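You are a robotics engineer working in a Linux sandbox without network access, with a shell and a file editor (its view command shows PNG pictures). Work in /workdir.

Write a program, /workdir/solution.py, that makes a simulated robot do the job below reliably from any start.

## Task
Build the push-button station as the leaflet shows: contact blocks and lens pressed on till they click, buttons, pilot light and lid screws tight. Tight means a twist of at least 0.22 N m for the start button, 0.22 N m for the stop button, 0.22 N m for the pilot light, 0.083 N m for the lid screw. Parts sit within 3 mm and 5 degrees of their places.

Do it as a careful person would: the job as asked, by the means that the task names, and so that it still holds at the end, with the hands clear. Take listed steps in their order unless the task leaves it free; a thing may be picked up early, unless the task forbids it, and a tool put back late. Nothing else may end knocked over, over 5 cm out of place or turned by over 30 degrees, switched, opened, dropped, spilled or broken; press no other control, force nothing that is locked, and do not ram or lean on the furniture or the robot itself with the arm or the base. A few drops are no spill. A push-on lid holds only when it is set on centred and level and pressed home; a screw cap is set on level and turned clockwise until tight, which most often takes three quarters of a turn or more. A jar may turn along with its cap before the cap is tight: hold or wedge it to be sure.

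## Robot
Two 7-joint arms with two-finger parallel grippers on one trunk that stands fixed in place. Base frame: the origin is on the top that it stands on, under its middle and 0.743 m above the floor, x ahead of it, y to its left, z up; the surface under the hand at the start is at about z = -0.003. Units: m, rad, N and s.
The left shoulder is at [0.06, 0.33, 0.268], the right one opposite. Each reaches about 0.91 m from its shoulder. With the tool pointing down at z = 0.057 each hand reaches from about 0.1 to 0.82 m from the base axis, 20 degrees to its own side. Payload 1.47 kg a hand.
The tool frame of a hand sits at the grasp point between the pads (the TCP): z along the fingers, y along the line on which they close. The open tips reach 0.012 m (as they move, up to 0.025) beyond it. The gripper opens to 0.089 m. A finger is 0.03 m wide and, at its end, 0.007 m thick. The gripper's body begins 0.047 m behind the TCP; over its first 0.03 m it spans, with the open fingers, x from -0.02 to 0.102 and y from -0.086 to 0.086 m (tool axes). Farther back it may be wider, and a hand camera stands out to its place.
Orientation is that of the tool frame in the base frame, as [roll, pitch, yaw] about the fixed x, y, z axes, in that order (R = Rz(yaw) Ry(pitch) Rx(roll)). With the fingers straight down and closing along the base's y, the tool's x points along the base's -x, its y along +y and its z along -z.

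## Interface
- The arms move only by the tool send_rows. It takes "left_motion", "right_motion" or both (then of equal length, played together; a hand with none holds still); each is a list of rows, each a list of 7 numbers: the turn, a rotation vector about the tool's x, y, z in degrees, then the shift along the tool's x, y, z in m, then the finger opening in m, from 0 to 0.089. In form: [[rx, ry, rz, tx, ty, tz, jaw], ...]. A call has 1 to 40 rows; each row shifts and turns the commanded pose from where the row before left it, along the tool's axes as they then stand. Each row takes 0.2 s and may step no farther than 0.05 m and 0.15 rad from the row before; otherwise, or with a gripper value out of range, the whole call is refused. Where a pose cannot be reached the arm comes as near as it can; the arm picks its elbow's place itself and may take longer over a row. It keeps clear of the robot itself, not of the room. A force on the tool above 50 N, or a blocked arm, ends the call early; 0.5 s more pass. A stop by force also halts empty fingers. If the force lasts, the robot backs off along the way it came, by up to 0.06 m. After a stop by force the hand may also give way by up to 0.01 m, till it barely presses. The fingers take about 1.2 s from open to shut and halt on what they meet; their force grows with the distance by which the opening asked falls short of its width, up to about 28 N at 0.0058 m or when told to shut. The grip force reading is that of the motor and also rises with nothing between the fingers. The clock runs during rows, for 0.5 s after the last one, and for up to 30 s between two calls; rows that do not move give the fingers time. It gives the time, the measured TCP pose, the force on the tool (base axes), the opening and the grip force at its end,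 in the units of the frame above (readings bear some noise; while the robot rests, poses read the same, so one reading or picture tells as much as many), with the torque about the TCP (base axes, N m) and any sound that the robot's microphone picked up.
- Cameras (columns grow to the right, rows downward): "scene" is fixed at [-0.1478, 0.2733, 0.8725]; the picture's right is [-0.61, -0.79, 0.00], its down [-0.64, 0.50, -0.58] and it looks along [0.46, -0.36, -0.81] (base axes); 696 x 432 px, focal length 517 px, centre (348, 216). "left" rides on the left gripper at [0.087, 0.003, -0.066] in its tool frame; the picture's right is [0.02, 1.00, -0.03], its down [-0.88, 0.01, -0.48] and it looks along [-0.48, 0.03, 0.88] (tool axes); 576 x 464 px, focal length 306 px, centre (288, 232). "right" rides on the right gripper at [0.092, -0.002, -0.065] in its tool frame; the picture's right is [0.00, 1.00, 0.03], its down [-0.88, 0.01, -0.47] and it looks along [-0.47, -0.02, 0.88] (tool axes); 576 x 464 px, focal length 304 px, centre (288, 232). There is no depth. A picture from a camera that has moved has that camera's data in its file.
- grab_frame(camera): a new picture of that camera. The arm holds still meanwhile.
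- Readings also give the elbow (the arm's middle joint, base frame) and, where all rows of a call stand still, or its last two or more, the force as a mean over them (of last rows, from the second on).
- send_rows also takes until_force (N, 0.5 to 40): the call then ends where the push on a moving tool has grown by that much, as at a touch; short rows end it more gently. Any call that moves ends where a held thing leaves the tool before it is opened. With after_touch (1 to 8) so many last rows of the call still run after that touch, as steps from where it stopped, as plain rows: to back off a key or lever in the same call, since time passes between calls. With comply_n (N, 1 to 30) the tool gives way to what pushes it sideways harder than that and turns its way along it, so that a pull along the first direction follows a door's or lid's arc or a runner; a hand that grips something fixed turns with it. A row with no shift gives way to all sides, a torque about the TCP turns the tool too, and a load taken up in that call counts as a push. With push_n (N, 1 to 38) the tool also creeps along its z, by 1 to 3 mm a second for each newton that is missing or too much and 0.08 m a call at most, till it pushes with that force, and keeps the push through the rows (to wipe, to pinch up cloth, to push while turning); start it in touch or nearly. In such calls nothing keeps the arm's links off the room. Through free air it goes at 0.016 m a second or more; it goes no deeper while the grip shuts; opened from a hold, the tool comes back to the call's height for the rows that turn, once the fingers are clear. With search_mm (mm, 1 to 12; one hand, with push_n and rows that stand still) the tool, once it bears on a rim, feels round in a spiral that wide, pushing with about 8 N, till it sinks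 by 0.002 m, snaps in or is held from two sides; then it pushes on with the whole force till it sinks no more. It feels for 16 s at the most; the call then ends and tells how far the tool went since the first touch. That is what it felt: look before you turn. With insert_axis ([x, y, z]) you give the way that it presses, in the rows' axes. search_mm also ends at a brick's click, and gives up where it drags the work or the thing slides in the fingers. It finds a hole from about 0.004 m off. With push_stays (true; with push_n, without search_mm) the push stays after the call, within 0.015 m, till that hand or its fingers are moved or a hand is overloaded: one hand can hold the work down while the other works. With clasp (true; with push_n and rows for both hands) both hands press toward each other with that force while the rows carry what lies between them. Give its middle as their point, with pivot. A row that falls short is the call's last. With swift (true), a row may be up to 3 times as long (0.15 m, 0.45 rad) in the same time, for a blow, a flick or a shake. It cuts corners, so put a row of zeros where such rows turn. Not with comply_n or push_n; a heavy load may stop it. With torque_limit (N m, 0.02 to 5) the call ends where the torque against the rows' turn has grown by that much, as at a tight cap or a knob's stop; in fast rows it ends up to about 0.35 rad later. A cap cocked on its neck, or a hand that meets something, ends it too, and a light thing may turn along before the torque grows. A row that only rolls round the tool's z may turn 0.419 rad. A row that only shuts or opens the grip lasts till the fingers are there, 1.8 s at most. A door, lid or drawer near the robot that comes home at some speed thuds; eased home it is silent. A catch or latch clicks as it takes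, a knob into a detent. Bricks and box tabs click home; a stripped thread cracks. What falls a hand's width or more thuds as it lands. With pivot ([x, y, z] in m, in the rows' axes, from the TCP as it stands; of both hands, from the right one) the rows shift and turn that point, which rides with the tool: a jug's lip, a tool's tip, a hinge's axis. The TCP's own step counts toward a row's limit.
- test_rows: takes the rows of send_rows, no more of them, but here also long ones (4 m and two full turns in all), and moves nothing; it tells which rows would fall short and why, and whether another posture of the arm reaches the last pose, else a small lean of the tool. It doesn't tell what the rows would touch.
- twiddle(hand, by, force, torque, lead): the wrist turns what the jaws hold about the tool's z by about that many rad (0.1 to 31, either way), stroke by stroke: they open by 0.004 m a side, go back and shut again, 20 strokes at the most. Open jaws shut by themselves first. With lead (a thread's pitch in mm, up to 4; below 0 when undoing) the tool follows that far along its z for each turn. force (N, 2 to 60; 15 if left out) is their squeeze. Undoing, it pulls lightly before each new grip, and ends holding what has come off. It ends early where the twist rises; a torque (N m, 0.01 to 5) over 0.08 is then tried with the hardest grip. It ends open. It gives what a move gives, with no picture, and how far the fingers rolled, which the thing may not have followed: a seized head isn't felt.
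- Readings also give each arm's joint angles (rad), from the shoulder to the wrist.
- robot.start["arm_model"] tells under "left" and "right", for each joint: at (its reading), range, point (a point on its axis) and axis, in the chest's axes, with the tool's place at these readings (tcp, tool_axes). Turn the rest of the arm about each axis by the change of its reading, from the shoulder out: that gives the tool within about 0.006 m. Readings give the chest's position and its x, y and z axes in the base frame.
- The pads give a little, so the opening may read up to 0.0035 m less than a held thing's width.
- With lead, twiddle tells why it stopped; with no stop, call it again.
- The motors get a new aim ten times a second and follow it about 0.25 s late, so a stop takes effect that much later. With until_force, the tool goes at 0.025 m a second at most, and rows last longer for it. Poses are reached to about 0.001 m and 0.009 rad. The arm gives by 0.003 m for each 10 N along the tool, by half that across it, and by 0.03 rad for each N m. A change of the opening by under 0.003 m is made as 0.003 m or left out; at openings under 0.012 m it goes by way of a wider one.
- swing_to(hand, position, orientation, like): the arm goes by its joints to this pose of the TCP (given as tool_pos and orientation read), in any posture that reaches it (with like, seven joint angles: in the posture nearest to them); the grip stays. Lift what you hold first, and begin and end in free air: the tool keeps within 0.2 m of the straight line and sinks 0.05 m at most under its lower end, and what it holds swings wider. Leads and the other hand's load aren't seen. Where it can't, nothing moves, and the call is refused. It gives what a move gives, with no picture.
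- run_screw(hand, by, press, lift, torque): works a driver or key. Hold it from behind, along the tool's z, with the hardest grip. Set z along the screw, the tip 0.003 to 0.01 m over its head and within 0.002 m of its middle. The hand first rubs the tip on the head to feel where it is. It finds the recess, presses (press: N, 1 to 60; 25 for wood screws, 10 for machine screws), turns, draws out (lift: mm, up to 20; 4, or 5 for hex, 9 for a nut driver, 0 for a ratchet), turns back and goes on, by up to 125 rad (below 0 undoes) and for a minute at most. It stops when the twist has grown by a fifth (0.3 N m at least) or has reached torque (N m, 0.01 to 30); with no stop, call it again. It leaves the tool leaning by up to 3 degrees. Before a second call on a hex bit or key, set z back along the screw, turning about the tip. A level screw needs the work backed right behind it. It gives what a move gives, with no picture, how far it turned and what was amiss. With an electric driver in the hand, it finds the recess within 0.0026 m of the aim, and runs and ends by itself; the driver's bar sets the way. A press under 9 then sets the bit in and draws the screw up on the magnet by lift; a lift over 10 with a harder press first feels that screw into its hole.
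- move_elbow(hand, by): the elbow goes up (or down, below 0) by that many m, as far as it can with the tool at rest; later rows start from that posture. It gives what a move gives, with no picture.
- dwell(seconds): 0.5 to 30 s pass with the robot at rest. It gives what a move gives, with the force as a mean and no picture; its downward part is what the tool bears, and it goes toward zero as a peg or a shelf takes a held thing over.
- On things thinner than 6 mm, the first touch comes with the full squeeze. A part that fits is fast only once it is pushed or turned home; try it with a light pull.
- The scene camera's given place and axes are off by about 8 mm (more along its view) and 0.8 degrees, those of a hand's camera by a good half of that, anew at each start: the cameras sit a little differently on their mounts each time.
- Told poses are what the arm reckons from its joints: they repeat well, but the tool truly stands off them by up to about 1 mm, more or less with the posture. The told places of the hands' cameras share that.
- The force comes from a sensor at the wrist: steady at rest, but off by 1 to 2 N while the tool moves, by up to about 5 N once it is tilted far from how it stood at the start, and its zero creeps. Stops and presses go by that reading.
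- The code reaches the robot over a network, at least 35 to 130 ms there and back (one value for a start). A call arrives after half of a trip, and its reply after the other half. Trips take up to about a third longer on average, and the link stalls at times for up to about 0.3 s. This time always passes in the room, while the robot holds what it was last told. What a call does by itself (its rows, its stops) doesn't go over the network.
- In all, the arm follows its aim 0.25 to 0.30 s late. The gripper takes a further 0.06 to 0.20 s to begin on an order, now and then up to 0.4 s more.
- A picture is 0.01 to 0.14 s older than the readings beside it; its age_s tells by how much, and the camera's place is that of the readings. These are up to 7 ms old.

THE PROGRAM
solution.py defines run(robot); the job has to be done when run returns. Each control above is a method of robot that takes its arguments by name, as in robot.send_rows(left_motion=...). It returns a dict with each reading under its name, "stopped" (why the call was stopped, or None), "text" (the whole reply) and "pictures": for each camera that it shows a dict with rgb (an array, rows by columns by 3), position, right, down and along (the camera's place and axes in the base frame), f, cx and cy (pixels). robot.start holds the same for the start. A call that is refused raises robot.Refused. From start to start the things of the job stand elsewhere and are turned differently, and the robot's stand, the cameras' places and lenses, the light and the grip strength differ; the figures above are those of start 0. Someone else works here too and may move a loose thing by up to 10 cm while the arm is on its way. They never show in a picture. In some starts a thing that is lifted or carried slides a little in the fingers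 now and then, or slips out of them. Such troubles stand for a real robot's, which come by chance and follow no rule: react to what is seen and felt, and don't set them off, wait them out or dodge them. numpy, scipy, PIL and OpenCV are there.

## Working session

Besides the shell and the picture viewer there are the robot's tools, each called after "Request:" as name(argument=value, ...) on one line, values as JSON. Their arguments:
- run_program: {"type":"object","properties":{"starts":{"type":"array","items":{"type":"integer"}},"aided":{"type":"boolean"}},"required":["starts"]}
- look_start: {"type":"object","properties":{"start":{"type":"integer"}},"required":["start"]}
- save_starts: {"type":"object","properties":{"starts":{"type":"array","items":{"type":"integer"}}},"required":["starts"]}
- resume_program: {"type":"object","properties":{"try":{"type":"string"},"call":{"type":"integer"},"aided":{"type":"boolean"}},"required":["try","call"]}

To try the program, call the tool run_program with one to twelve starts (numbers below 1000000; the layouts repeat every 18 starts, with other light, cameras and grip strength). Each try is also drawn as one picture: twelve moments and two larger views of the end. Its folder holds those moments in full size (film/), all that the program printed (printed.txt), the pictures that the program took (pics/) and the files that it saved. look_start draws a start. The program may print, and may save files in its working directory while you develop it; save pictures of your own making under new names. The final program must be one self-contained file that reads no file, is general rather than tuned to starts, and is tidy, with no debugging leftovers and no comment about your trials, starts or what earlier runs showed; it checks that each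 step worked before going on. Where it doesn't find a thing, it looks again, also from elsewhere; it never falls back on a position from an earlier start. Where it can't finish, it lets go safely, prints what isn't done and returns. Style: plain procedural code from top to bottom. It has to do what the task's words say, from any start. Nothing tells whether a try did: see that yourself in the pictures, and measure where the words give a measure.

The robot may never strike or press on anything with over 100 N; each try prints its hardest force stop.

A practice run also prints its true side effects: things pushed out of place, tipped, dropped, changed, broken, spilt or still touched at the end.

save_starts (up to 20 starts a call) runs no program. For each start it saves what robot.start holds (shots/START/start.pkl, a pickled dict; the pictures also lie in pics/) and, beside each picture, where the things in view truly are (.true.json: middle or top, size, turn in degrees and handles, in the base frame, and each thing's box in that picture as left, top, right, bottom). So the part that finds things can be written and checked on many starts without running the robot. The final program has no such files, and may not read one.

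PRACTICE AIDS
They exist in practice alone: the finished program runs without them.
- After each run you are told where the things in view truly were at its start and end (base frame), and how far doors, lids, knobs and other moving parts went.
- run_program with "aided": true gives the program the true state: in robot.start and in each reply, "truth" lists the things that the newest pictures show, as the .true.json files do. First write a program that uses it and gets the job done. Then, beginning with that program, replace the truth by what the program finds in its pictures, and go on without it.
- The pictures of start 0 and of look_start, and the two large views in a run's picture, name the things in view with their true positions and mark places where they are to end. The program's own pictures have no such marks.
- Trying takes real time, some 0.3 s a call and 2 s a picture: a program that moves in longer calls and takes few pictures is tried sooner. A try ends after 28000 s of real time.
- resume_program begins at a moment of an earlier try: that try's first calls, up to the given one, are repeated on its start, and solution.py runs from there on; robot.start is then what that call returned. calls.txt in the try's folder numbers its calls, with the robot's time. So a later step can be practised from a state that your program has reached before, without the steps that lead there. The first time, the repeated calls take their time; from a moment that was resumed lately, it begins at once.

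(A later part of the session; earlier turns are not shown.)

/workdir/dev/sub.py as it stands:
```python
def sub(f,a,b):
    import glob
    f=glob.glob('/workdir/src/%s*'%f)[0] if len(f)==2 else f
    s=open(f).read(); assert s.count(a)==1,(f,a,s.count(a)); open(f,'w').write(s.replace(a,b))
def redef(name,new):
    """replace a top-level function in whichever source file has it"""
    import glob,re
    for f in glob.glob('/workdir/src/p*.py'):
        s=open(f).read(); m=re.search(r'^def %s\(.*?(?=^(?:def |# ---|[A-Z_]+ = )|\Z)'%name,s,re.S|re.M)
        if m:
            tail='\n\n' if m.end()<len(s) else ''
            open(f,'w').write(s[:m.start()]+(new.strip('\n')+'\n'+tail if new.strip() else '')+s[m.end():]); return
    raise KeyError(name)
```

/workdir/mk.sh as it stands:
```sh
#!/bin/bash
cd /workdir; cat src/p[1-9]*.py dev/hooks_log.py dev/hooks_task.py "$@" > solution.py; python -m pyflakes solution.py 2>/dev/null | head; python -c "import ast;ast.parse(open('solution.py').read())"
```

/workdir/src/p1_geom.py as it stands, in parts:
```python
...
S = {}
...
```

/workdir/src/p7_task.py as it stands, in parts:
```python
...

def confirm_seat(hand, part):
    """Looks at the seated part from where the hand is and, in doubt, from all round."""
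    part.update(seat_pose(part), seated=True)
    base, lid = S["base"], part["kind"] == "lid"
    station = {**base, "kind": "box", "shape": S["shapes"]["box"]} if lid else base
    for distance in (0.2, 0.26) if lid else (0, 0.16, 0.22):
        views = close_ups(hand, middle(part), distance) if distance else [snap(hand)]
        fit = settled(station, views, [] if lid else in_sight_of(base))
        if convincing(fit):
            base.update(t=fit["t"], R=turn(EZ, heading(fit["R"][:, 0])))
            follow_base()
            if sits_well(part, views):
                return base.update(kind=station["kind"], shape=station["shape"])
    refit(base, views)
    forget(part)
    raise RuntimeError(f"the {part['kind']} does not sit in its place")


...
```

```bash
cd /workdir && cat src/p4_motion.py; cat dev/hooks_task.py dev/noblocks.py
```

```text
# ---------------------------------------------------------------- arms: kinematics and room

def load_arms(start):
    chest, axes = np.array(start["chest position"]), np.array(start["chest axes"]).T
    S["arm"] = {}
    for hand in HANDS:
        model = start["arm_model"][hand]
        S["arm"][hand] = {"at": np.array(model["at"]), "range": np.array(model["range"]),
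                          "point": np.array(model["point"]) @ axes.T + chest, "axis": unit(model["axis"]) @ axes.T,
                          "tcp": axes @ model["tcp"] + chest, "R": spin(rotvec(axes @ np.array(model["tool_axes"]).T))}


def shoulder(hand):
    return S["arm"][hand]["point"][0]


def other_hand(hand):
    return HANDS[1 - HANDS.index(hand)]


def forward(hand, q):
    """Tool places, tool axes, joint points and joint axes for an array of postures."""
    arm = S["arm"][hand]
    R, t, points, axes = np.tile(np.eye(3), (len(q), 1, 1)), np.zeros((len(q), 3)), [], []
    for i, (point, axis) in enumerate(zip(arm["point"], arm["axis"])):
        points.append(R @ point + t)
        axes.append(R @ axis)
        R = R @ spin(np.outer(q[:, i] - arm["at"][i], axis))
        t = points[-1] - R @ point
    return R @ arm["tcp"] + t, R @ arm["R"], np.stack(points, 1), np.stack(axes, 1)


def inverse(hand, p, R, q, rounds=30):
    """Postures with a high elbow for arrays of poses, starting from q, and what they miss by."""
    low, high = S["arm"][hand]["range"].T + [[0.1], [-0.1]]
    low[5], low[6], high[6] = 0.15, low[6] - 0.04, high[6] + 0.04
    for k in range(rounds):
        p0, R0, points, axes = forward(hand, q)
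        miss = np.c_[p - p0, 0.3 * rotvec(R @ R0.transpose(0, 2, 1))][..., None]
        JT = np.concatenate([np.cross(axes, p0[:, None] - points), 0.3 * axes], 2)
        drift = (-q * [0, 0, 0.3, 0, 0.05, 0, 0] * (k < rounds - 5))[..., None]
        for _ in range(2):
            J = JT.transpose(0, 2, 1)
            step = (drift + JT @ np.linalg.solve(J @ JT + 1e-4 * np.eye(6), miss - J @ drift))[..., 0]
            JT = JT * ~((q <= low) & (step < 0) | (q >= high) & (step > 0))[..., None]
        q = np.clip(q + step / np.maximum(1, np.abs(step).max(1, keepdims=True) / 0.5), low, high)
    return q, norm(miss[..., 0])


def strain(hand, q):
    """A cost that grows as postures near a joint's stop, a stretched arm or a straight wrist."""
    low, high = S["arm"][hand]["range"].T
    slack = np.minimum(q - low, high - q)
    return (np.sum(np.maximum(0.45 - slack, 0) ** 2, 1) * 12 + np.abs(q[:, 2]) + 0.25 * np.abs(q[:, 4])
            + 0.08 * np.abs(q[:, 6]) + 4 * np.maximum(0.9 - q[:, 3], 0) + 3 * np.maximum(0.45 - q[:, 5], 0)
            + np.maximum(-0.9 - q[:, 1], 0) + np.maximum(np.abs(q[:, 4]) - 1.3, 0))


def postures(hand, poses):
    """The easiest posture for each pose and its cost, which is infinite out of reach."""
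    p, R = (np.array([pose[k] for pose in poses]) for k in (0, 1))
    wrist = p - 0.25 * R[:, :, 2] - shoulder(hand)
    swivel = np.arctan2(wrist[:, 1], wrist[:, 0]) * np.sign(S["arm"][hand]["axis"][0][2])
    seeds = np.repeat([[0, 0, 0, 2, 0, 1.2, roll] for roll in (-2.0, 0.0, 2.0)], len(p), axis=0)
    seeds[:, 0] = np.tile(swivel, 3)
    q, miss = inverse(hand, np.tile(p, (3, 1)), np.tile(R, (3, 1, 1)), seeds)
    cost = np.where(miss < 0.5 * MM, strain(hand, q), np.inf).reshape(3, -1)
    return q.reshape(3, -1, 7)[cost.argmin(0), np.arange(len(p))], cost.min(0)


def gripper_boxes(jaw):
    """Low and high corners of the boxes that hold one half of the gripper, in tool axes."""
    w, t = jaw / MM / 2, pad_tip(jaw) / MM
    return np.array([[(-15.7, w, -47), (15.7, w + 7, t + 1)], [(-7.5, w, -47), (7.5, w + 14, t - 14)],
                     [(-19, w, -47), (19, w + 28, t - 38)], [(-20, 0, -80), (20, max(w + 42, 60), -47)],
                     [(20, 0, -140), (102, 24, -47)], [(-40, 0, -150), (40, 60, -77)],
                     [(-46, 0, -290), (46, 46, -150)]]) * MM


def lowest(boxes, up):
    """The least height of the gripper's boxes over the tool point, for an upward way in tool axes."""
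    ups = np.array([up, up * [1, -1, 1]])[:, None]
    return np.minimum(boxes[:, 0] * ups, boxes[:, 1] * ups).sum(-1).min()


def over_table(p, R, jaw):
    return p[2] - S["table"] + lowest(gripper_boxes(jaw)[2:], R[2])


def clearance(p, R, jaw, cloud):
    """The gripper's distance from the cloud and the wall; the table counts for all but the fingers."""
    boxes, (normal, distance) = gripper_boxes(jaw), S["wall"]
    least = min(over_table(p, R, jaw), distance - p @ normal + lowest(boxes, -normal @ R) - 0.05)
    local = (cloud - p) @ R
    local[:, 1] = np.abs(local[:, 1])
    local = local[(local[:, 1] < 0.13) & (np.abs(local[:, 0] - 0.03) < 0.12) & (local[:, 2] < 0.07)]
    for k, (low, high) in enumerate(boxes):
        out = np.maximum(low - local, local - high)
        gap = norm(np.maximum(out, 0)).min(initial=0.04)
        least = min(least, gap if k < 3 else gap - 4 * MM)
    return min(least, 0.036)


def spine(hand, q):
    """Points along the arm: six from the wrist to the elbow, then the upper arm, the hand and its camera."""
    p, R, points = (value[0] for value in forward(hand, q[None])[:3])
    return np.vstack([np.linspace(points[5], points[3], 6), np.linspace(points[2], points[1], 5),
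                      p + np.array([(0, 0, -0.24), (0, 0, -0.17), (0, 0, -0.1), (0.06, 0, -0.1)]) @ R.T])


def arm_clearance(hand, q, cloud, other=None):
    """The arm's distance from the table, the wall, the cloud, the mast and the other arm as it rests."""
    points = spine(hand, q)
    forearm, other = points[:6], S["resting"][other_hand(hand)] if other is None else other
    tall = cloud[cloud[:, 2] > forearm[:, 2].min() - 0.11]
    return min(norm(tall[:, None] - forearm).min(initial=1.0), forearm[:, 2].min() - S["table"],
               S["wall"][1] - (forearm @ S["wall"][0]).max() - 0.03, norm(points[:, :2]).min() - 0.035,
               norm(other[:, None] - points).min() - 0.075) - 0.06


def placed(without=()):
    """The parts whose places are known and that are in no hand; what is seated goes with the base."""
    parts = [part for part in S["parts"] if part["t"] is not None and "held" not in part
             and not any(part is other for other in without)]
    return [part for part in parts if not part.get("seated") or parts[0] is S["base"]]


def obstacles(without=(), coarse=False):
    """Points on the fixtures, on the placed parts and on the hand that holds the station."""
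    cloud = np.vstack([S["fixtures"]] + [to_world(part, part["shape"]["cloud"]) for part in placed(without)]
                      + ([S["brace"]["cloud"]] if S["brace"] else []))
    if coarse:
        cell = np.floor(cloud / 0.012).astype(np.int64) @ [1, 1000, 1000000]
        cloud = cloud[np.unique(cell, return_index=True)[1]]
    return cloud


# ---------------------------------------------------------------- arms: moves

def forget(part):
    """Notes that the part is no longer where it was thought to be."""
    part.update(hint=middle(part), t=None, seated=False)
    part.pop("held", None)


def command(control, **arguments):
    """Calls the robot and follows what the hands hold."""
    reply = S["last"] = getattr(S["robot"], control)(**arguments)
    S["heard"] += str(reply.get("heard", ""))
    for part in S["parts"]:
        if "held" in part:
            hold(part["held"], part, *part["in hand"])
            if "left the tool" in str(reply["stopped"]) or reading(part["held"], "width") < part["width"] - 4 * MM:
                forget(part)
                raise RuntimeError(f"the {part['kind']} slipped out of the fingers")
    return reply


def hold(hand, part, offset, axes):
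    """Notes how the part sits in the hand."""
    p, R = tool(hand)
    part.update({"held": hand, "in hand": (offset, axes), "t": p + R @ offset, "R": R @ axes})


def reading(hand, name):
    return np.array(S["last"][f"{hand}_{name}"], float)


def tool(hand):
    return reading(hand, "tool_pos"), Rotation.from_euler("xyz", reading(hand, "orientation")).as_matrix()


def aim(hand):
    """The pose from which the next row starts: the last one asked, unless the free tool reads otherwise."""
    (p, R), (p0, R0) = tool(hand), S["aim"].get(hand, tool(hand))
    if norm(reading(hand, "force") - S["unloaded"][hand]) > 2.5:
        return p0, R0
    if norm(p - p0) > 1.3 * MM or norm(rotvec(R0.T @ R)) > 0.012:
        return p, R
    return p0 + 0.3 * (p - p0), R0 @ spin(0.3 * rotvec(R0.T @ R))


def send(hand, rows, **options):
    for first in range(0, len(rows), 40):
        motion = [[float(value) for value in row] for row in rows[first:first + 40]]
        reply = command("send_rows", **{f"{hand}_motion": motion}, **options)
        if reply["stopped"] or "push_n" in options:
            S["aim"].pop(hand, None)
        if reply["stopped"]:
            break
    return reply


def hold_still(hand, rows=1, **options):
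    return send(hand, [[0] * 6 + [S["jaw"][hand]]] * rows, **options)


def set_jaw(hand, jaw):
    S["jaw"][hand] = float(np.clip(jaw, 0, OPEN))
    hold_still(hand)
    return float(reading(hand, "width"))


def move(hand, p, R=None, step=0.035, **options):
    """Takes the tool along a straight line."""
    p0, R0 = aim(hand)
    twist = np.zeros(3) if R is None else rotvec(R0.T @ R)
    count = int(np.ceil(max(norm(p - p0) / step, norm(twist) / 0.13, 1)))
    rows = [[*np.degrees(twist / count), *((p - p0) @ R0 @ spin(twist * k / count) / count), S["jaw"][hand]]
            for k in range(count)]
    S["aim"][hand] = p, R0 if R is None else R
    return send(hand, rows, **options)


def line_poses(start, end, gap=0.03):
    twist = rotvec(start[1].T @ end[1])
    shares = np.linspace(0, 1, int(max(norm(end[0] - start[0]) / gap, norm(twist) / 0.25)) + 2)
    return start[0] + np.outer(shares, end[0] - start[0]), start[1] @ spin(np.outer(shares, twist))


def follow(hand, q, start, end):
    """The posture in which a straight move ends, or None where the arm cannot follow it."""
    for p, R in zip(*line_poses(start, end, 0.06)):
        q, miss = inverse(hand, p[None], R[None], q[None], 8)
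        q = q[0]
        if miss[0] > MM:
            return None
    return q


def path_clearance(hand, places, axes, cloud):
    """The least room that the gripper and what it holds have along these poses."""
    least = min(clearance(p, R, max(S["jaw"][hand], 0.04), cloud) for p, R in zip(places, axes))
    for part in S["parts"]:
        if part.get("held") == hand:
            offset, axes_in_hand = part["in hand"]
            points = to_world({**part, "t": offset, "R": axes_in_hand}, part["shape"]["outline"])
            for p, R in zip(places, axes):
                world = points @ R.T + p
                near = cloud[(cloud[:, 2] > world[:, 2].min() - 0.04) & (norm(cloud - p) < 0.2)]
                least = min(least, norm(near[:, None] - world).min(initial=1.0) - 0.008, world[:, 2].min() - S["table"])
    return least


def raised(hand, pose, q, height):
    """The pose lifted to a height, rolled away from the wrist's stop and drawn in where the arm is too short."""
    p, R, arm = vec(*pose[0][:2], max(pose[0][2], height)), pose[1], S["arm"][hand]
    rise = p[2] - pose[0][2]
    roll = np.clip(np.clip(q[6], -2.7, 2.7) - q[6], -4 * rise, 4 * rise)
    wrist = p - 0.25 * R[:, 2] - shoulder(hand)
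    excess = norm(wrist[:2]) - np.sqrt(max(0.68 ** 2 - wrist[2] ** 2, 0.01))
    return p - unit(wrist * [1, 1, 0]) * np.clip(excess, 0, rise), R @ spin(roll * arm["axis"][6] @ arm["R"])


def swing_clearance(hand, q0, q1, cloud):
    path = q0 + np.outer(np.linspace(0, 1, int(np.abs(q1 - q0).max() / 0.12) + 4), q1 - q0)
    places, axes = forward(hand, path)[:2]
    return min(path_clearance(hand, places, axes, cloud), min(arm_clearance(hand, q, cloud) for q in path[::2]),
               places[:, 2].min() - S["table"] - 0.04)


def work_with(hand):
    """Clears the other hand away and takes over the table's height as this hand reckons it."""
    if S["working"] != hand:
        if not S["brace"]:
            park(S["working"])
        step = S["level"].get(hand, S["table"]) - S["table"]
        for part in placed():
            part["t"] = part["t"] + EZ * step
        S.update(working=hand, table=S["table"] + step)


def travel(hand, p, R):
    """Takes the hand from free air to a pose in free air, over whatever stands between."""
    work_with(hand)
    need(fly(hand, p, R), f"the {hand} arm did not get through")


def park_pose(hand):
    """Out to the hand's side or, where the wall is near, up beside its shoulder."""
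    side, (normal, distance) = np.sign(shoulder(hand)[1]), S["wall"]
    room = distance - shoulder(hand) @ normal - 0.19
    azimuth, out = side * 80, vec(0.44, 0, 0.08)
    if room < max(0.25, turn(EZ, azimuth) @ out @ normal):
        azimuth, out = heading(normal) - side * np.degrees(np.arccos(np.clip(room / 0.26, -1, 1))), vec(0.26, 0, 0.2)
    return shoulder(hand) + turn(EZ, azimuth) @ out, pointing_down(azimuth)


def park(hand):
    fly(hand, *park_pose(hand))
    S["resting"] = {side: spine(side, postures(side, [park_pose(side)])[0][0]) for side in HANDS}


def swing(hand, q, pose, splits=3):
    """Goes by the joints to a posture. A wide arc is done in halves, so that the robot does not cut it short."""
    path = np.linspace(reading(hand, "joint angles"), q, 9)
    places, axes = forward(hand, path)[:2]
    chord = np.linspace(places[0], places[-1], 30)
    if not splits or norm(places[:, None] - chord).min(1).max() < 0.12 and places[:, 2].min() > chord[:, 2].min() - 0.035:
        try:
            command("swing_to", hand=hand, position=pose[0].tolist(), like=q.tolist(),
                    orientation=Rotation.from_matrix(pose[1]).as_euler("xyz").tolist())
            S["aim"][hand] = pose
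            return not S["last"]["stopped"]
        except S["robot"].Refused:
            splits = min(splits, 1)
    return splits > 0 and swing(hand, path[4], (places[4], axes[4]), splits - 1) and swing(hand, q, pose, splits - 1)


def fly(hand, p, R):
    cloud, start, q0 = obstacles(coarse=True), tool(hand), reading(hand, "joint angles")
    q1 = postures(hand, [(p, R)])[0][0]
    if norm(p - start[0]) < 0.15 and norm(rotvec(start[1].T @ R)) < 0.6:
        places, axes = line_poses(start, (p, R), 0.015)
        q = follow(hand, q0, start, (p, R))
        room = min(0.02, 0.8 * path_clearance(hand, places[[0, -1]], axes[[0, -1]], cloud))
        if q is not None and np.abs(q - q1).max() < 0.5 and path_clearance(hand, places, axes, cloud) >= room:
            return not move(hand, p, R)["stopped"]
    for height in S["table"] + np.array([0.09, 0.12, 0.15, 0.19, 0.25, 0.32, 0.39]):
        q0 = reading(hand, "joint angles")
        over_start, over_goal = raised(hand, tool(hand), q0, height), raised(hand, (p, R), q1, height)
        qa, qb = follow(hand, q0, tool(hand), over_start), follow(hand, q1, (p, R), over_goal)
        if qb is None or swing_clearance(hand, q0 if qa is None else qa, qb, cloud) < (0.018 if height < 0.35 else 0):
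            continue
        if norm(over_start[0] - tool(hand)[0]) > 5 * MM and move(hand, *over_start)["stopped"]:
            return False
        if swing(hand, qb, over_goal):
            if norm(over_goal[0] - p) > 2 * MM:
                move(hand, p, R)
            return not S["last"]["stopped"] and norm(tool(hand)[0] - p) < 0.01
        if S["last"]["stopped"]:
            return False
    return False

def _wrap(name,before=None,after=None):
    f=globals()[name]
    def g(*a,**k):
        st=before(*a,**k) if before else None; t=time.process_time()
        r=f(*a,**k)
        if after: after(r,st,time.process_time()-t,*a,**k)
        return r
    g.__name__=name; globals()[name]=g
def _deg(R): return np.degrees(rotvec(R)).round(1).tolist()
_print=print
def print(*a): _print('[%d]'%_N[0],*a); log('!!',*a)
_wrap('convincing',after=lambda r,st,t,fit: r or note('UNCONVINCING',fit['kind'],round(fit['mark'],2)))
_wrap('refit',lambda p,v:dict(p),lambda r,st,t,p,v:note('refit',p['kind'],mm(p['t']-st['t']),_deg(p['R']@st['R'].T)[2],round(p['mark'],2)))
_wrap('fit_in_hand',lambda h,p,v:dict(p),lambda r,st,t,h,p,v:note('inhand',p['kind'],mm((middle(p)-middle(st))@tool(h)[1]),_deg(p['in hand'][1]@st['in hand'][1].T),round(judge(p,[v]),2)))
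_wrap('next_carry',after=lambda r,st,t,p,*a:note('plancpu %.1f'%t))
_wrap('take',lambda p,pl,*a:note('take',p['kind'],round(pl[0],2),*([pl[1],mm(middle(p)),'grip',mm(pl[2]['p']),'w',mm(pl[2]['width']),'lean',round(angle_between(grip_pose(p,pl[2])[1][:,2],-EZ)),round(angle_between(grip_pose(pl[3],pl[2])[1][:,2],-EZ)),'to',pl[3].get('yaw',mm(pl[3]['t']))] if pl[1] else [])))
_wrap('over_seat',after=lambda r,st,t,p,b=None:note('over',p['kind'],r.round(1).tolist(),'seen' if b else ''))
def _sw(r,st,t,p,v): note('sits',p['kind'],bool(r),len(v),round(judge(refine(seat_pose(p,0 if p['kind']!='screw' else 4),v,(2*MM,2*MM,MM,.02,.02,.03),in_sight_of(p)),v,in_sight_of(p)),2))
_wrap('sits_well',after=_sw)
_wrap('inspect',after=lambda r,st,t,k,pl,*a:r and note('inspect',k,mm(pl),round(r['mark'],2),*([mm(middle(r)),r['R'][2].round(2).tolist()] if 't' in r else []),'cpu %.1f'%t))
_wrap('brace',after=lambda r,st,t,j:note('brace',S['brace']['hand'],mm(S['brace']['p']),round(S['brace']['cost'],2),r,'cpu %.1f'%t))
_wrap('wring',after=lambda r,st,t,*a:note('wring',round(r,3)))
_wrap('survey',after=lambda *a:(show_parts(),pickle.dump(S['robot'].start,open('start.pkl','wb'))))
def _att(action,*a):
    if action.__name__!='calibrate': checkpoint(str(_N[0]))
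    log('==',action.__name__,a[0]['kind'] if a and isinstance(a[0],dict) else '','cpu %.0f'%time.process_time())
_wrap('attempt',_att)

def _guard(f):
    def g(robot):
        try: f(robot)
        except Exception:
            import traceback; log(traceback.format_exc()); _print('CRASH')
    return g
run=_guard(run)
class _Abort(Exception): pass
_LIM={'set':6,'time':4500}; _SB=[0]
def _chk(*a):
    if time.time()-_T0>_LIM['time']: raise _Abort('time')
    if _SB[0]>=_LIM['set']: raise _Abort('setbacks')
def _cnt(r,*a): _SB[0]+=(not r)
_wrap('attempt',_chk,_cnt); _wrap('snap',lambda *a: time.time()-_T0>_LIM['time']+200 and _chk())
def _tb(r,st,t,h,p):
    note('TRUE',[(x['name'][:12],mm(x['centre']),x['yaw'],x['tilt']) for x in _TR if 'box base' in x['name'] or norm(np.array(x['centre'])-middle(p))<0.008])
_wrap('confirm_seat',after=_tb)
_see=see_to
def see_to(action,parts,*a):
    if family(parts[0]['kind'])!='block': _see(action,parts,*a)
_LIM.update(set=4,time=2700)
```

```bash
cd /workdir && python - <<'E'
exec(open('dev/sub.py').read())
sub('p7','''    confirm_seat(hand, part)
    if kind == "lid":
        S["base"].update(kind="box", shape=S["shapes"]["box"])
''','''    confirm_seat(hand, part)
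''')
E
./mk.sh dev/noblocks.py; cat src/p5_survey.py
```

```text
# ---------------------------------------------------------------- maps of the table

def cell_points(z=0.0):
    return np.dstack(np.meshgrid(np.arange(MAP_SIZE[0]), np.arange(MAP_SIZE[1]), [0])) * CELL + vec(*MAP_CORNER, z)


def on_map(view, image, z):
    """The image as it falls on the map's cells at this height."""
    camera = np.array([[view["f"], 0, view["mid"][0]], [0, view["f"], view["mid"][1]], [0, 0, 1]]) @ view["C"].T
    warp = camera @ np.c_[EX * CELL, EY * CELL, vec(*MAP_CORNER, z) - view["c"]]
    ahead = warp[2, 0] * np.arange(MAP_SIZE[0]) + warp[2, 1] * np.arange(MAP_SIZE[1])[:, None] + warp[2, 2] > 0
    return cv2.warpPerspective(image, warp, MAP_SIZE, flags=cv2.INTER_NEAREST | cv2.WARP_INVERSE_MAP) * ahead


def cell_of(points):
    index = np.clip(np.round((points[..., :2] - MAP_CORNER) / CELL).astype(int), 0, np.array(MAP_SIZE) - 1)
    return index[..., 1], index[..., 0]


def disc(cells):
    return cv2.getStructuringElement(cv2.MORPH_ELLIPSE, (2 * cells + 1, 2 * cells + 1))


def plain_patches(view):
    """Labels the smooth patches whose tint is near the table's; the wall is one of them."""
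    tone = cv2.GaussianBlur(tones(view), (0, 0), 2)
    slope = np.hypot(*(cv2.Sobel(tone[..., 2], cv2.CV_32F, k, 1 - k) for k in (0, 1))) / 8
    plain = (norm(tone[..., :2] - S["tint"][view["hand"]]) < 0.15) & (slope < 0.013) & (paint(view) > 0)
    return cv2.connectedComponents(cv2.erode(np.uint8(plain), disc(3)), connectivity=4, ltype=cv2.CV_16U)[1]


def find_wall(views):
    """Grows the known table top; the wall rises at that edge of it which has plain surface beyond."""
    points, top = cell_points(), S["home"]
    patches = [on_map(view, plain_patches(view), S["table"]) * (norm(points - view["c"]) < 1.0) for view in views]
    bare = [on_map(view, paint(view), S["table"]) & bit("table") > 0 for view in views]
    plain = sum(labels > 0 for labels in patches)
    for _ in range(4):
        votes = 0
        for labels, mask in zip(patches, bare):
            known = np.bincount(labels[top & mask], minlength=labels.max() + 1) / (np.bincount(labels.ravel()) + 1)
            votes = votes + ((known > 0.04)[labels] & mask & (labels > 0))
        pieces = cv2.connectedComponents(cv2.erode(np.uint8(S["home"] | (votes > 0.5 * plain)), disc(1)))[1]
        top = pieces == np.median(pieces[S["home"]])
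    S["top"] = top
    top, plain = (points[::3, ::3][mask[::3, ::3]] for mask in (top, plain > 0))
    best = -1
    for azimuth in range(-75, 76):
        normal = turn(EZ, azimuth)[:, 0]
        edge = np.percentile(top @ normal, 99.8)
        score = np.sum(top @ normal > edge - 0.05) * (50 + np.sum(np.abs(plain @ normal - edge - 0.1) < 0.08))
        if score > best:
            best, S["wall"] = score, (normal, edge + 0.012)


def carve(view):
    """Lowers the height map wherever the view looks through to the bare table."""
    bare = cv2.erode(np.uint8(paint(view) & bit("table") > 0), disc(1))
    for height in LAYERS:
        clear = on_map(view, bare, S["table"] + height) > 0
        S["height"][clear] = np.minimum(S["height"][clear], height)
        if abs(height - 0.15) < MM:
            S["aloft"] &= ~clear


def colour_votes(views, colours, z):
    """Per cell, the share of the views that show these colours at this height; near views count more."""
    votes, seen = np.zeros((2,) + MAP_SIZE[::-1], np.float32)
    for view in views:
        x, y = (np.float32(MAP_CORNER[k] + CELL * np.arange(MAP_SIZE[k]) - view["c"][k]) for k in (0, 1))
        weight = np.maximum(x ** 2 + y[:, None] ** 2 + np.float32(view["c"][2] ** 2), 0.14) ** -2
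        flat = on_map(view, paint(view), z)
        votes += weight * np.mean([flat & bit(colour) > 0 for colour in colours], 0, np.float32)
        seen += weight * (flat > 0)
    return votes / np.maximum(seen, 1e-6)


# ---------------------------------------------------------------- finding parts

def views_of(point, views, most):
    """The nearest views that have the point in sight."""
    showing = [view for view in views if unblocked(view, point + lattice([EX, EY], [0.01] * 2, 0.01)).all()]
    return sorted(showing, key=lambda view: norm(view["c"] - point))[:most]


def main_colour(kind):
    marks = {"base": "black", "lid": "yellow", "box": "yellow", "lens": "amber", "screw": "metal", "start": "green",
             "stop": "red", "pilot": "white", "driver": "red"}
    return marks.get(kind.split()[0], kind.split()[0])


def likely_places(kind, way, views, allowed):
    """Where patches of the kind's colour and size show in the views."""
    body = resting(kind, way, np.zeros(3))
    shape = body["shape"]
    marked = (shape["colour"] == COLOURS.index(main_colour(kind))) & ((shape["normal"] @ way.T)[:, 2] > 0.5)
    top = to_world(body, shape["skin"][marked] if marked.any() else shape["skin"])
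    colours = {"white": ("white", "bright", "bright")}.get(main_colour(kind), [main_colour(kind)])
    votes = colour_votes(views, colours, np.median(top[:, 2])) * allowed
    if kind == "screw":
        votes *= cv2.dilate(opened(S["height"] > 0, 4), disc(1)) == 0
    width = max(0.7 * np.sqrt(top[:, :2].var(0).sum()) / CELL, 1.5)
    soft = cv2.GaussianBlur(votes, (0, 0), width)
    halo = cv2.GaussianBlur(votes, (0, 0), 2.5 * width)
    peaks = (soft == cv2.dilate(soft, disc(int(width)))) & (soft > 0.1) & (halo < 0.75 * soft)
    return cell_points(middle(body)[2])[peaks][np.argsort(-(soft - 1.7 * halo)[peaks])]


def settled(body, views, others):
    """The best fit within some millimetres of the body's place on the table, with its mark."""
    shift = best_shift(body, views, lattice([EX, EY], [6 * MM] * 2, 0.6 * MM), 1.5, others)[0]
    fits = [refine({**body, "t": body["t"] + k * shift}, views, ON_TABLE, others, reaches=(6, 4, 3, 2, 2, 1)) for k in (0, 1)]
    return max(({**fit, "mark": judge(fit, views, others)} for fit in fits), key=lambda fit: fit["mark"])


def search(kind, way, place, views, span=None, others=()):
    """The best fit of a part that rests this way near the place, with its mark."""
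    size = norm(np.ptp(S["shapes"][kind]["cloud"], axis=0))
    span = span or 0.006 + 0.15 * size
    shifts = lattice([EX, EY], [span] * 2, max(span / 9, 1.2 * MM))
    trials = []
    for yaw in np.arange(0, 1 if is_round(kind) and abs(way[2, 2]) > 0.99 else 360, 4 if size > 0.1 else 12):
        body = resting(kind, turn(EZ, yaw) @ way, place)
        shift, score = best_shift(body, views, shifts, 2.0, others)
        trials.append((score, {**body, "t": body["t"] + shift}))
    scores = np.array([score for score, _ in trials])
    peaks = np.flatnonzero((scores >= np.roll(scores, 1)) & (scores >= np.roll(scores, -1)))
    fits = [refine(trials[k][1], views, ON_TABLE, others) for k in peaks[np.argsort(-scores[peaks])][:4]]
    fits = [settled(fit, views, others) if size > 0.1 else fit for fit in fits]
    return max(({**fit, "mark": judge(fit, views, others)} for fit in fits), key=lambda fit: fit["mark"])


def is_large(kind):
    return kind in ("base", "lid", "box")


def convincing(fit):
    return fit["mark"] > (0.2 if is_large(fit["kind"]) else 0.26)


def overlap(a, b):
    """The larger share of either body's outline points that lie within the other."""
    return max(inside(one["shape"], to_body(one, to_world(two, two["shape"]["cloud"][::5])), 1.5 * MM).mean()
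               for one, two in ((a, b), (b, a)))


def rated(fit, views):
    """The fit with its merit, which is its mark less what other things right beside it make doubtful.
    A plate that shows no lettering lies on its face."""
    if family(fit["kind"]) == "plate" and fit["R"][2, 2] > 0:
        strip = to_world(fit, (lattice([EX, EY], [11, 2.5], 0.7) + vec(0, -24, 4)) * MM)
        if np.mean([np.log(sample(view["soft"], project(view, strip)).mean(1) + 6).std() for view in views]) < 0.045:
            fit = {**fit, "t": to_world(fit, 4 * MM * EZ), "R": fit["R"] @ turn(EY, 180)}
    return {**fit, "merit": fit["mark"] * (0.2 + 0.8 * surround(fit, views, "table") ** 2)}


def sightings(kind, ways, views, allowed, most):
    """Fits of this kind at the likeliest places that no other part takes, the best first."""
    found, allowed = [], allowed & (cv2.dilate(footprints(placed()), disc(2)) == 0)
    for way in ways:
        for place in likely_places(kind, way, views, allowed)[:most]:
            near = views_of(place, views, 3)
            if near:
                found.append(rated(search(kind, way, place, near), near))
    distinct = []
    for fit in sorted(found, key=lambda fit: -fit["merit"]):
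        if all(overlap(fit, other) < 0.4 for other in distinct + placed()):
            distinct.append(fit)
    return distinct


def filled(mask):
    """The cells within the outline of the mask."""
    cells = np.zeros(MAP_SIZE[::-1], np.uint8)
    return cv2.fillConvexPoly(cells, cv2.convexHull(cv2.findNonZero(np.uint8(mask))), 1) if mask.any() else cells


def table_top():
    return filled(S["top"]) > 0


def open_ground():
    """The table top within reach, but for the robot's feet and the leaflet."""
    points, covered = cell_points()[..., :2], (S["height"] > 0) & table_top()
    leaflet = opened(covered & (points @ S["wall"][0][:2] > S["wall"][1] - 0.3), 35)
    leaflet = cv2.dilate(cv2.dilate(leaflet, disc(17)) & opened(covered, 12), disc(7))
    distances = [norm(points - foot[:2]) for foot in (*map(shoulder, HANDS), 0 * EZ)]
    return (cv2.erode(filled(S["top"]), disc(8)) > leaflet) & (np.min(distances, 0) > 0.065) & (np.min(distances, 0) < 0.88)


def find_parts(views):
    """Takes the parts that the views leave no doubt about; the colourful ones come first."""
    allowed = open_ground()
    kinds = {part["kind"] for part in S["parts"] if part["t"] is None} - {"driver"}
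    for kind in sorted(kinds, key=lambda kind: (main_colour(kind) not in HUES, is_round(kind), kind)):
        wanted = [part for part in S["parts"] if part["kind"] == kind and part["t"] is None]
        for part, fit in zip(wanted, sightings(kind, resting_ways(kind)[:1], views, allowed, 16 if kind == "screw" else 8)):
            if fit["merit"] > max(0.26, 0.85 * fit["mark"] * (family(kind) == "plate")):
                part.update(fit)


def footprints(parts):
    mask = np.zeros(MAP_SIZE[::-1], np.uint8)
    for part in parts:
        cells = np.int32(cell_of(to_world(part, part["shape"]["cloud"]))[::-1]).T.copy()
        cv2.fillConvexPoly(mask, cv2.convexHull(cells), 1)
    return mask


def opened(mask, cells):
    return cv2.morphologyEx(np.uint8(mask), cv2.MORPH_OPEN, disc(cells))


def map_fixtures():
    """Points on all that stands on the table but the parts: stands, the screwdriver, the leaflet and the robot."""
    parts, points = footprints(part for part in placed() if part is not S["driver"]), cell_points()
    standing, from_wall = (S["height"] > 0.006) & table_top(), S["wall"][1] - points @ S["wall"][0]
    cores = opened(standing & (cv2.dilate(parts, disc(4)) == 0), 3)
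    height = S["height"] * standing * cv2.dilate(cores, disc(4)) * (cv2.dilate(parts, disc(1)) == 0)
    S["height"][(height == 0) & (cv2.dilate(parts, disc(8)) > 0)] = 0
    handle = cv2.dilate(opened(S["aloft"] & (height > 0.03), 3), disc(2)) > 0
    low = (cv2.dilate(np.uint8(handle), disc(22)) == 0) & S["wooden"]
    height[low] = np.minimum(height[low], 0.025)
    height[handle] = np.maximum(height[handle], 0.23)
    if "stand" in S:
        around = norm((points - S["stand"]["t"])[..., :2]) < 0.07
        height[around] = np.minimum(height[around], 0.075)
    leaflet = opened((height > 0) & (from_wall > 0) & (from_wall < 0.3), 35)
    if leaflet.any():
        foot = np.percentile(from_wall[leaflet > 0], 99.5) + 0.006
        face = (cv2.dilate(leaflet, disc(18)) > 0) & (from_wall < foot)
        height[face] = np.minimum(S["height"] * (height > 0), 2.4 * (foot - from_wall))[face]
    for hand in HANDS:
        out = (points - shoulder(hand))[..., :2]
        height[np.abs(out).max(-1) < 0.08] = 0.003 * (height > 0)[np.abs(out).max(-1) < 0.08]
        height[norm(out) < 0.066] = 0.02
        height[norm(out) < 0.056] = LAYERS[-1]
    height[norm(points) < 0.056] = LAYERS[-1]
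    clouds = []
    for low, high in zip(LAYERS, LAYERS[1:]):
        above = np.uint8(height > low + MM)
        outer = (above > cv2.erode(above, disc(2))) | (above > 0) & (height < high + MM)
        gap = 2 if low < 0.06 else 4
        clouds.append(points[::gap, ::gap][outer[::gap, ::gap]] + EZ * (S["table"] + high - 2 * MM))
    S["fixtures"], S["taken"] = np.vstack(clouds), (height > 0) | ~table_top()


# ---------------------------------------------------------------- looking around

def snap(hand):
    """A picture from the hand. It hangs free for that, so its force reading is the sensor's zero."""
    picture = S["robot"].grab_frame(camera=hand)["pictures"][hand]
    S["unloaded"][hand] = reading(hand, "force")
    return make_view(picture, hand, tool(hand), float(reading(hand, "width")))


def camera_pose(hand, target, distance, R):
    """The tool pose with these axes whose camera has the target in its middle."""
    place, along = S["camera"][hand]
    return target - R @ (place + distance * along), R


def learn_tint(hand, views):
    """The table's tint in this hand's camera, from the ground between the shoulders and the hands."""
    points = cell_points(S["table"])[S["home"]][::20]
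    seen = np.vstack([sample(tones(view), project(view, points[unblocked(view, points)]))[:, :2] for view in views])
    tint = np.median(seen, 0)
    for radius in (0.15, 0.08, 0.06):
        tint = np.median(seen[norm(seen - tint) < max(radius, np.percentile(norm(seen - tint), 10))], 0)
    S["tint"][hand] = tint


def begin(robot):
    S.update(robot=robot, last=robot.start, scale=1.0, table=-0.005, working="left", camera={}, aim={},
             tint={}, level={}, jaw={hand: OPEN for hand in HANDS}, mount={hand: np.zeros(6) for hand in HANDS},
             wall=(EX, 0.55), shapes=kit_shapes(), height=np.full(MAP_SIZE[::-1], LAYERS[-1], np.float32),
             aloft=np.ones(MAP_SIZE[::-1], bool), brace=None, heard="", avoid=[], shaken=False,
             unloaded={hand: np.zeros(3) for hand in HANDS})
    S["steps"] = [[{"kind": kind, "seat": vec(*seat)} for kind, *seat in step] for step in STEPS]
    S["base"], S["driver"] = {"kind": "base"}, {"kind": "driver"}
    S["parts"] = [S["base"], *sum(S["steps"], []), S["driver"]]
    for part in S["parts"]:
        part.update(shape=S["shapes"][part["kind"]], t=None)
    load_arms(robot.start)
    corners, S["resting"] = [], {hand: spine(hand, reading(hand, "joint angles")) for hand in HANDS}
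    for hand in HANDS:
        picture, (p, R) = robot.start["pictures"][hand], tool(hand)
        S["camera"][hand] = ((picture["position"] - p) @ R, picture["along"] @ R)
        corners += [shoulder(hand) * [1, 0.6, 0] + 0.04 * EX, 0.75 * p]
    S["ahead"] = (tool("left")[0] + tool("right")[0]) / 2
    home = cv2.convexHull(np.int32(cell_of(np.array(corners))[::-1]).T.copy())
    S["home"] = cv2.fillConvexPoly(np.zeros(MAP_SIZE[::-1], np.uint8), home, 1) > 0
    S["fixtures"] = lattice([EX, EY], [0.6, 0.8], 0.03) + vec(0.5, 0, 0.25)


def look_around(hand):
    """Pictures all round from near the hand's start; they also show how its camera sits."""
    p, R = tool(hand)
    out = (p - shoulder(hand)) * [1, 1, 0]
    move(hand, vec(*p[:2], max(p[2], 0.36)))
    place, views = vec(*(shoulder(hand) + unit(out) * min(norm(out), 0.36))[:2], 0.36), []
    side = np.sign(np.cross(out, R[:, 0])[2])
    for roll, jaw in ((135, OPEN), (45, 0.05), (-45, 0.015), (-135, OPEN)):
        S["jaw"][hand] = jaw
        move(hand, place, pointing_down(heading(out) + side * roll))
        views.append(snap(hand))
    rough_mount(hand, views)
    for view in views:
        set_mount(view, S["mount"][hand])
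    learn_tint(hand, views)
    return views


def view_from(hand, target, distance, leans, azimuths=range(0, 360, 30)):
    """A picture with the target in its middle, from the easiest of these poses; None if there is none."""
    choices = [(azimuth, lean) for azimuth in azimuths for lean in leans]
    poses = [camera_pose(hand, target, distance, pointing_down(*choice)) for choice in choices]
    q, cost = postures(hand, poses)
    cost += [0.04 * abs(lean - leans[0]) + 0.2 * norm(rotvec(R.T @ tool(hand)[1])) for (_, lean), (_, R) in zip(choices, poses)]
    cloud = obstacles(coarse=True)
    for k in np.argsort(cost)[:np.isfinite(cost).sum()]:
        if min(path_clearance(hand, *zip(poses[k]), cloud), arm_clearance(hand, q[k], cloud)) > 0.02:
            work_with(hand)
            return snap(hand) if fly(hand, *poses[k]) else None
    return None


def close_ups(hand, target, distance, leans=(0, 14, -10, 28), count=3):
    """Pictures of the target from all round."""
    sector = 360 // count
    views = [view_from(hand, target, distance, leans, range(first, first + sector - 30, 20)) for first in range(0, 360, sector)]
    return [view for view in views if view]


def nearest_hand(point):
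    return min(HANDS, key=lambda hand: norm(point - shoulder(hand)))


def sweep(offset):
    """Pictures straight down on the table, in rows along the wall."""
    normal, distance = S["wall"]
    along = np.cross(EZ, normal)
    centre = S["ahead"] @ along
    spots = [normal * (distance - back - offset) + along * (centre + side + offset) + 0.41 * EZ
             for side in (0.42, 0.21, 0, -0.21, -0.42) for back in (0.26, 0.5)]
    views, top = [], table_top()
    for hand in sorted(HANDS, key=lambda hand: hand != S["working"]):
        for spot in spots:
            if nearest_hand(spot) == hand and top[cell_of(spot)]:
                views.append(view_from(hand, spot, 0, (28, 14, 0)))
    return [view for view in views if view]


def calibrate(views):
    """Finds the lid and the base, and from them the kit's scale, the table's height and the cameras' seats."""
    base, (lid,) = S["base"], S["steps"][2]
    base["t"] = lid["t"] = None
    fits = []
    for S["scale"] in (0.95, 1.0, 1.05):
        fits += [(fit["mark"], S["scale"], fit) for fit in sightings("lid", [np.eye(3)], views, open_ground(), 2)]
    need(fits, "the lid was not found")
    _, S["scale"], fit = max(fits, key=lambda entry: entry[0])
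    lid.update(fit)
    fine_mount(nearest_hand(lid["t"]), views, [lid], (6, 4, 3, 2, 2, 1))
    S["table"] = lid["t"][2]
    fits = sightings("base", [np.eye(3)], views, open_ground(), 3)
    need(fits, "the base was not found")
    base.update(fits[0])
    map_fixtures()
    scales = []
    for hand in sorted(HANDS, key=lambda hand: hand != nearest_hand(lid["t"])):
        near = min((lid, base), key=lambda part: norm(part["t"] - shoulder(hand)) + 0.25 * (part is base))
        close = close_ups(hand, middle(near), 0.2) or close_ups(hand, middle(near), 0.33, (28, -14, 42))
        need(close, "there is no view of the station")
        views += close
        for _ in range(2):
            fit = search(near["kind"], np.eye(3), middle(near), close)
            if fit["mark"] > judge(near, close):
                near.update(fit)
            fine_mount(hand, views, [base, lid])
        need(judge(near, close) > 0.25, f"the {near['kind']} was not found")
        S["table"] = S["level"][hand] = near["t"][2]
        scales += [S["scale"]] * len(close) * (2 if near is lid else 1)
    S["scale"] = np.mean(scales)
    base["t"][2] = lid["t"][2] = S["table"]


def propped(fit, views, others):
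    """Fits near this one in which the part lies on or against something."""
    tips = [np.eye(3)] + [turn(turn(EZ, k) @ np.cross(EZ, fit["R"][:, 1] + 0.01 * EX), 14) for k in range(0, 360, 90)]
    found, centre = [], middle(fit)
    for tip in tips[:1 if is_round(fit["kind"]) else 5]:
        body = {**fit, "R": tip @ fit["R"], "t": centre + tip @ (fit["t"] - centre) + 5 * MM * EZ}
        body = refine(body, views, LOOSE, others, reaches=(12, 10, 8, 6, 4, 3, 2, 2))
        tilted = angle_between(body["R"][2], fit["R"][2]) > 3.5 and (fit["kind"] == "driver" or not is_round(fit["kind"]))
        if to_world(body, body["shape"]["cloud"])[:, 2].min() - S["table"] > (-2.5 if tilted else 2.5) * MM:
            found.append({**body, "mark": judge(body, views, others) - 0.1})
    return found


def inspect(kind, place):
    """The best fit, in close-ups, of a part of this kind near the place; None if there is no view of it."""
    hand, distance = nearest_hand(place), 0.24 if is_large(kind) or kind == "driver" else 0.17
    views = close_ups(hand, place, distance) or close_ups(hand, place, distance + 0.1, (14, 28, -14, 42))
    others = [part for part in placed() if norm(middle(part) - place) < 0.12]
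    near, fits = norm((cell_points() - place)[..., :2]) < 0.03, []
    for k, way in enumerate(resting_ways(kind)[:1 if family(kind) == "plate" else 3] if views else []):
        fit = search(kind, way, [*likely_places(kind, way, views, near), place][0], views, others=others)
        fits += [{**fit, "mark": fit["mark"] - 0.02 * k} for fit in [fit] + propped(fit, views, others)]
    return rated(max(fits, key=lambda fit: fit["mark"]), views) if fits else None


def pick_out(part, views, allowed):
    """Checks the likeliest sightings of the part from near by and takes the best, if it convinces."""
    kind, fits = part["kind"], []
    for sighting in sightings(kind, resting_ways(kind), views, allowed, 12 if kind == "screw" else 5)[:3]:
        if sighting["merit"] > 0.06 and all(fit["merit"] < 0.3 and fit["mark"] < 0.5 for fit in fits):
            fit = inspect(kind, middle(sighting))
            if fit and fit["mark"] > 0.3 and all(overlap(fit, other) < 0.4 for other in placed()):
                fits.append(fit)
    if fits:
        part.update(max(fits, key=lambda fit: fit["mark"] + fit["merit"]))
        map_fixtures()


def look_for(part):
    """Finds a part whose place is not known: where it was last seen, then all over the table."""
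    if part["t"] is None and "hint" in part:
        place = vec(*part["hint"][:2], S["table"])
        near = norm(cell_points(S["table"]) - place) < 0.25
        pick_out(part, close_ups(nearest_hand(place), place, 0.3, (14, 28, 0, -14)), open_ground() & near)
    for offset in (0.04, -0.06):
        if part["t"] is None:
            pick_out(part, sweep(offset), open_ground())
    need(part["t"] is not None, f"the {part['kind']} was not found")


def survey():
    """Finds the wall, the fixtures and the parts."""
    views = look_around("left") + look_around("right")
    find_wall(views)
    park("right")
    for offset in (0, 0.08, -0.08):
        views += sweep(offset)
        find_wall(views)
        for view in views:
            carve(view)
        S["wooden"] = cv2.dilate(opened(colour_votes(views, ["wood"], S["table"] + 0.01) > 0.6, 3), disc(10)) > 0
        if attempt(calibrate, views):
            break
    need(len(S["level"]) == 2, "the base and the lid were not found")
    find_parts(views)
    map_fixtures()
    for part in reversed(S["parts"][:-1]):
        if part["t"] is None:
            pick_out(part, views, open_ground())
    S["handles"] = likely_places("driver", np.eye(3), views, cv2.dilate(np.uint8(S["aloft"]), disc(5)) * open_ground())
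```

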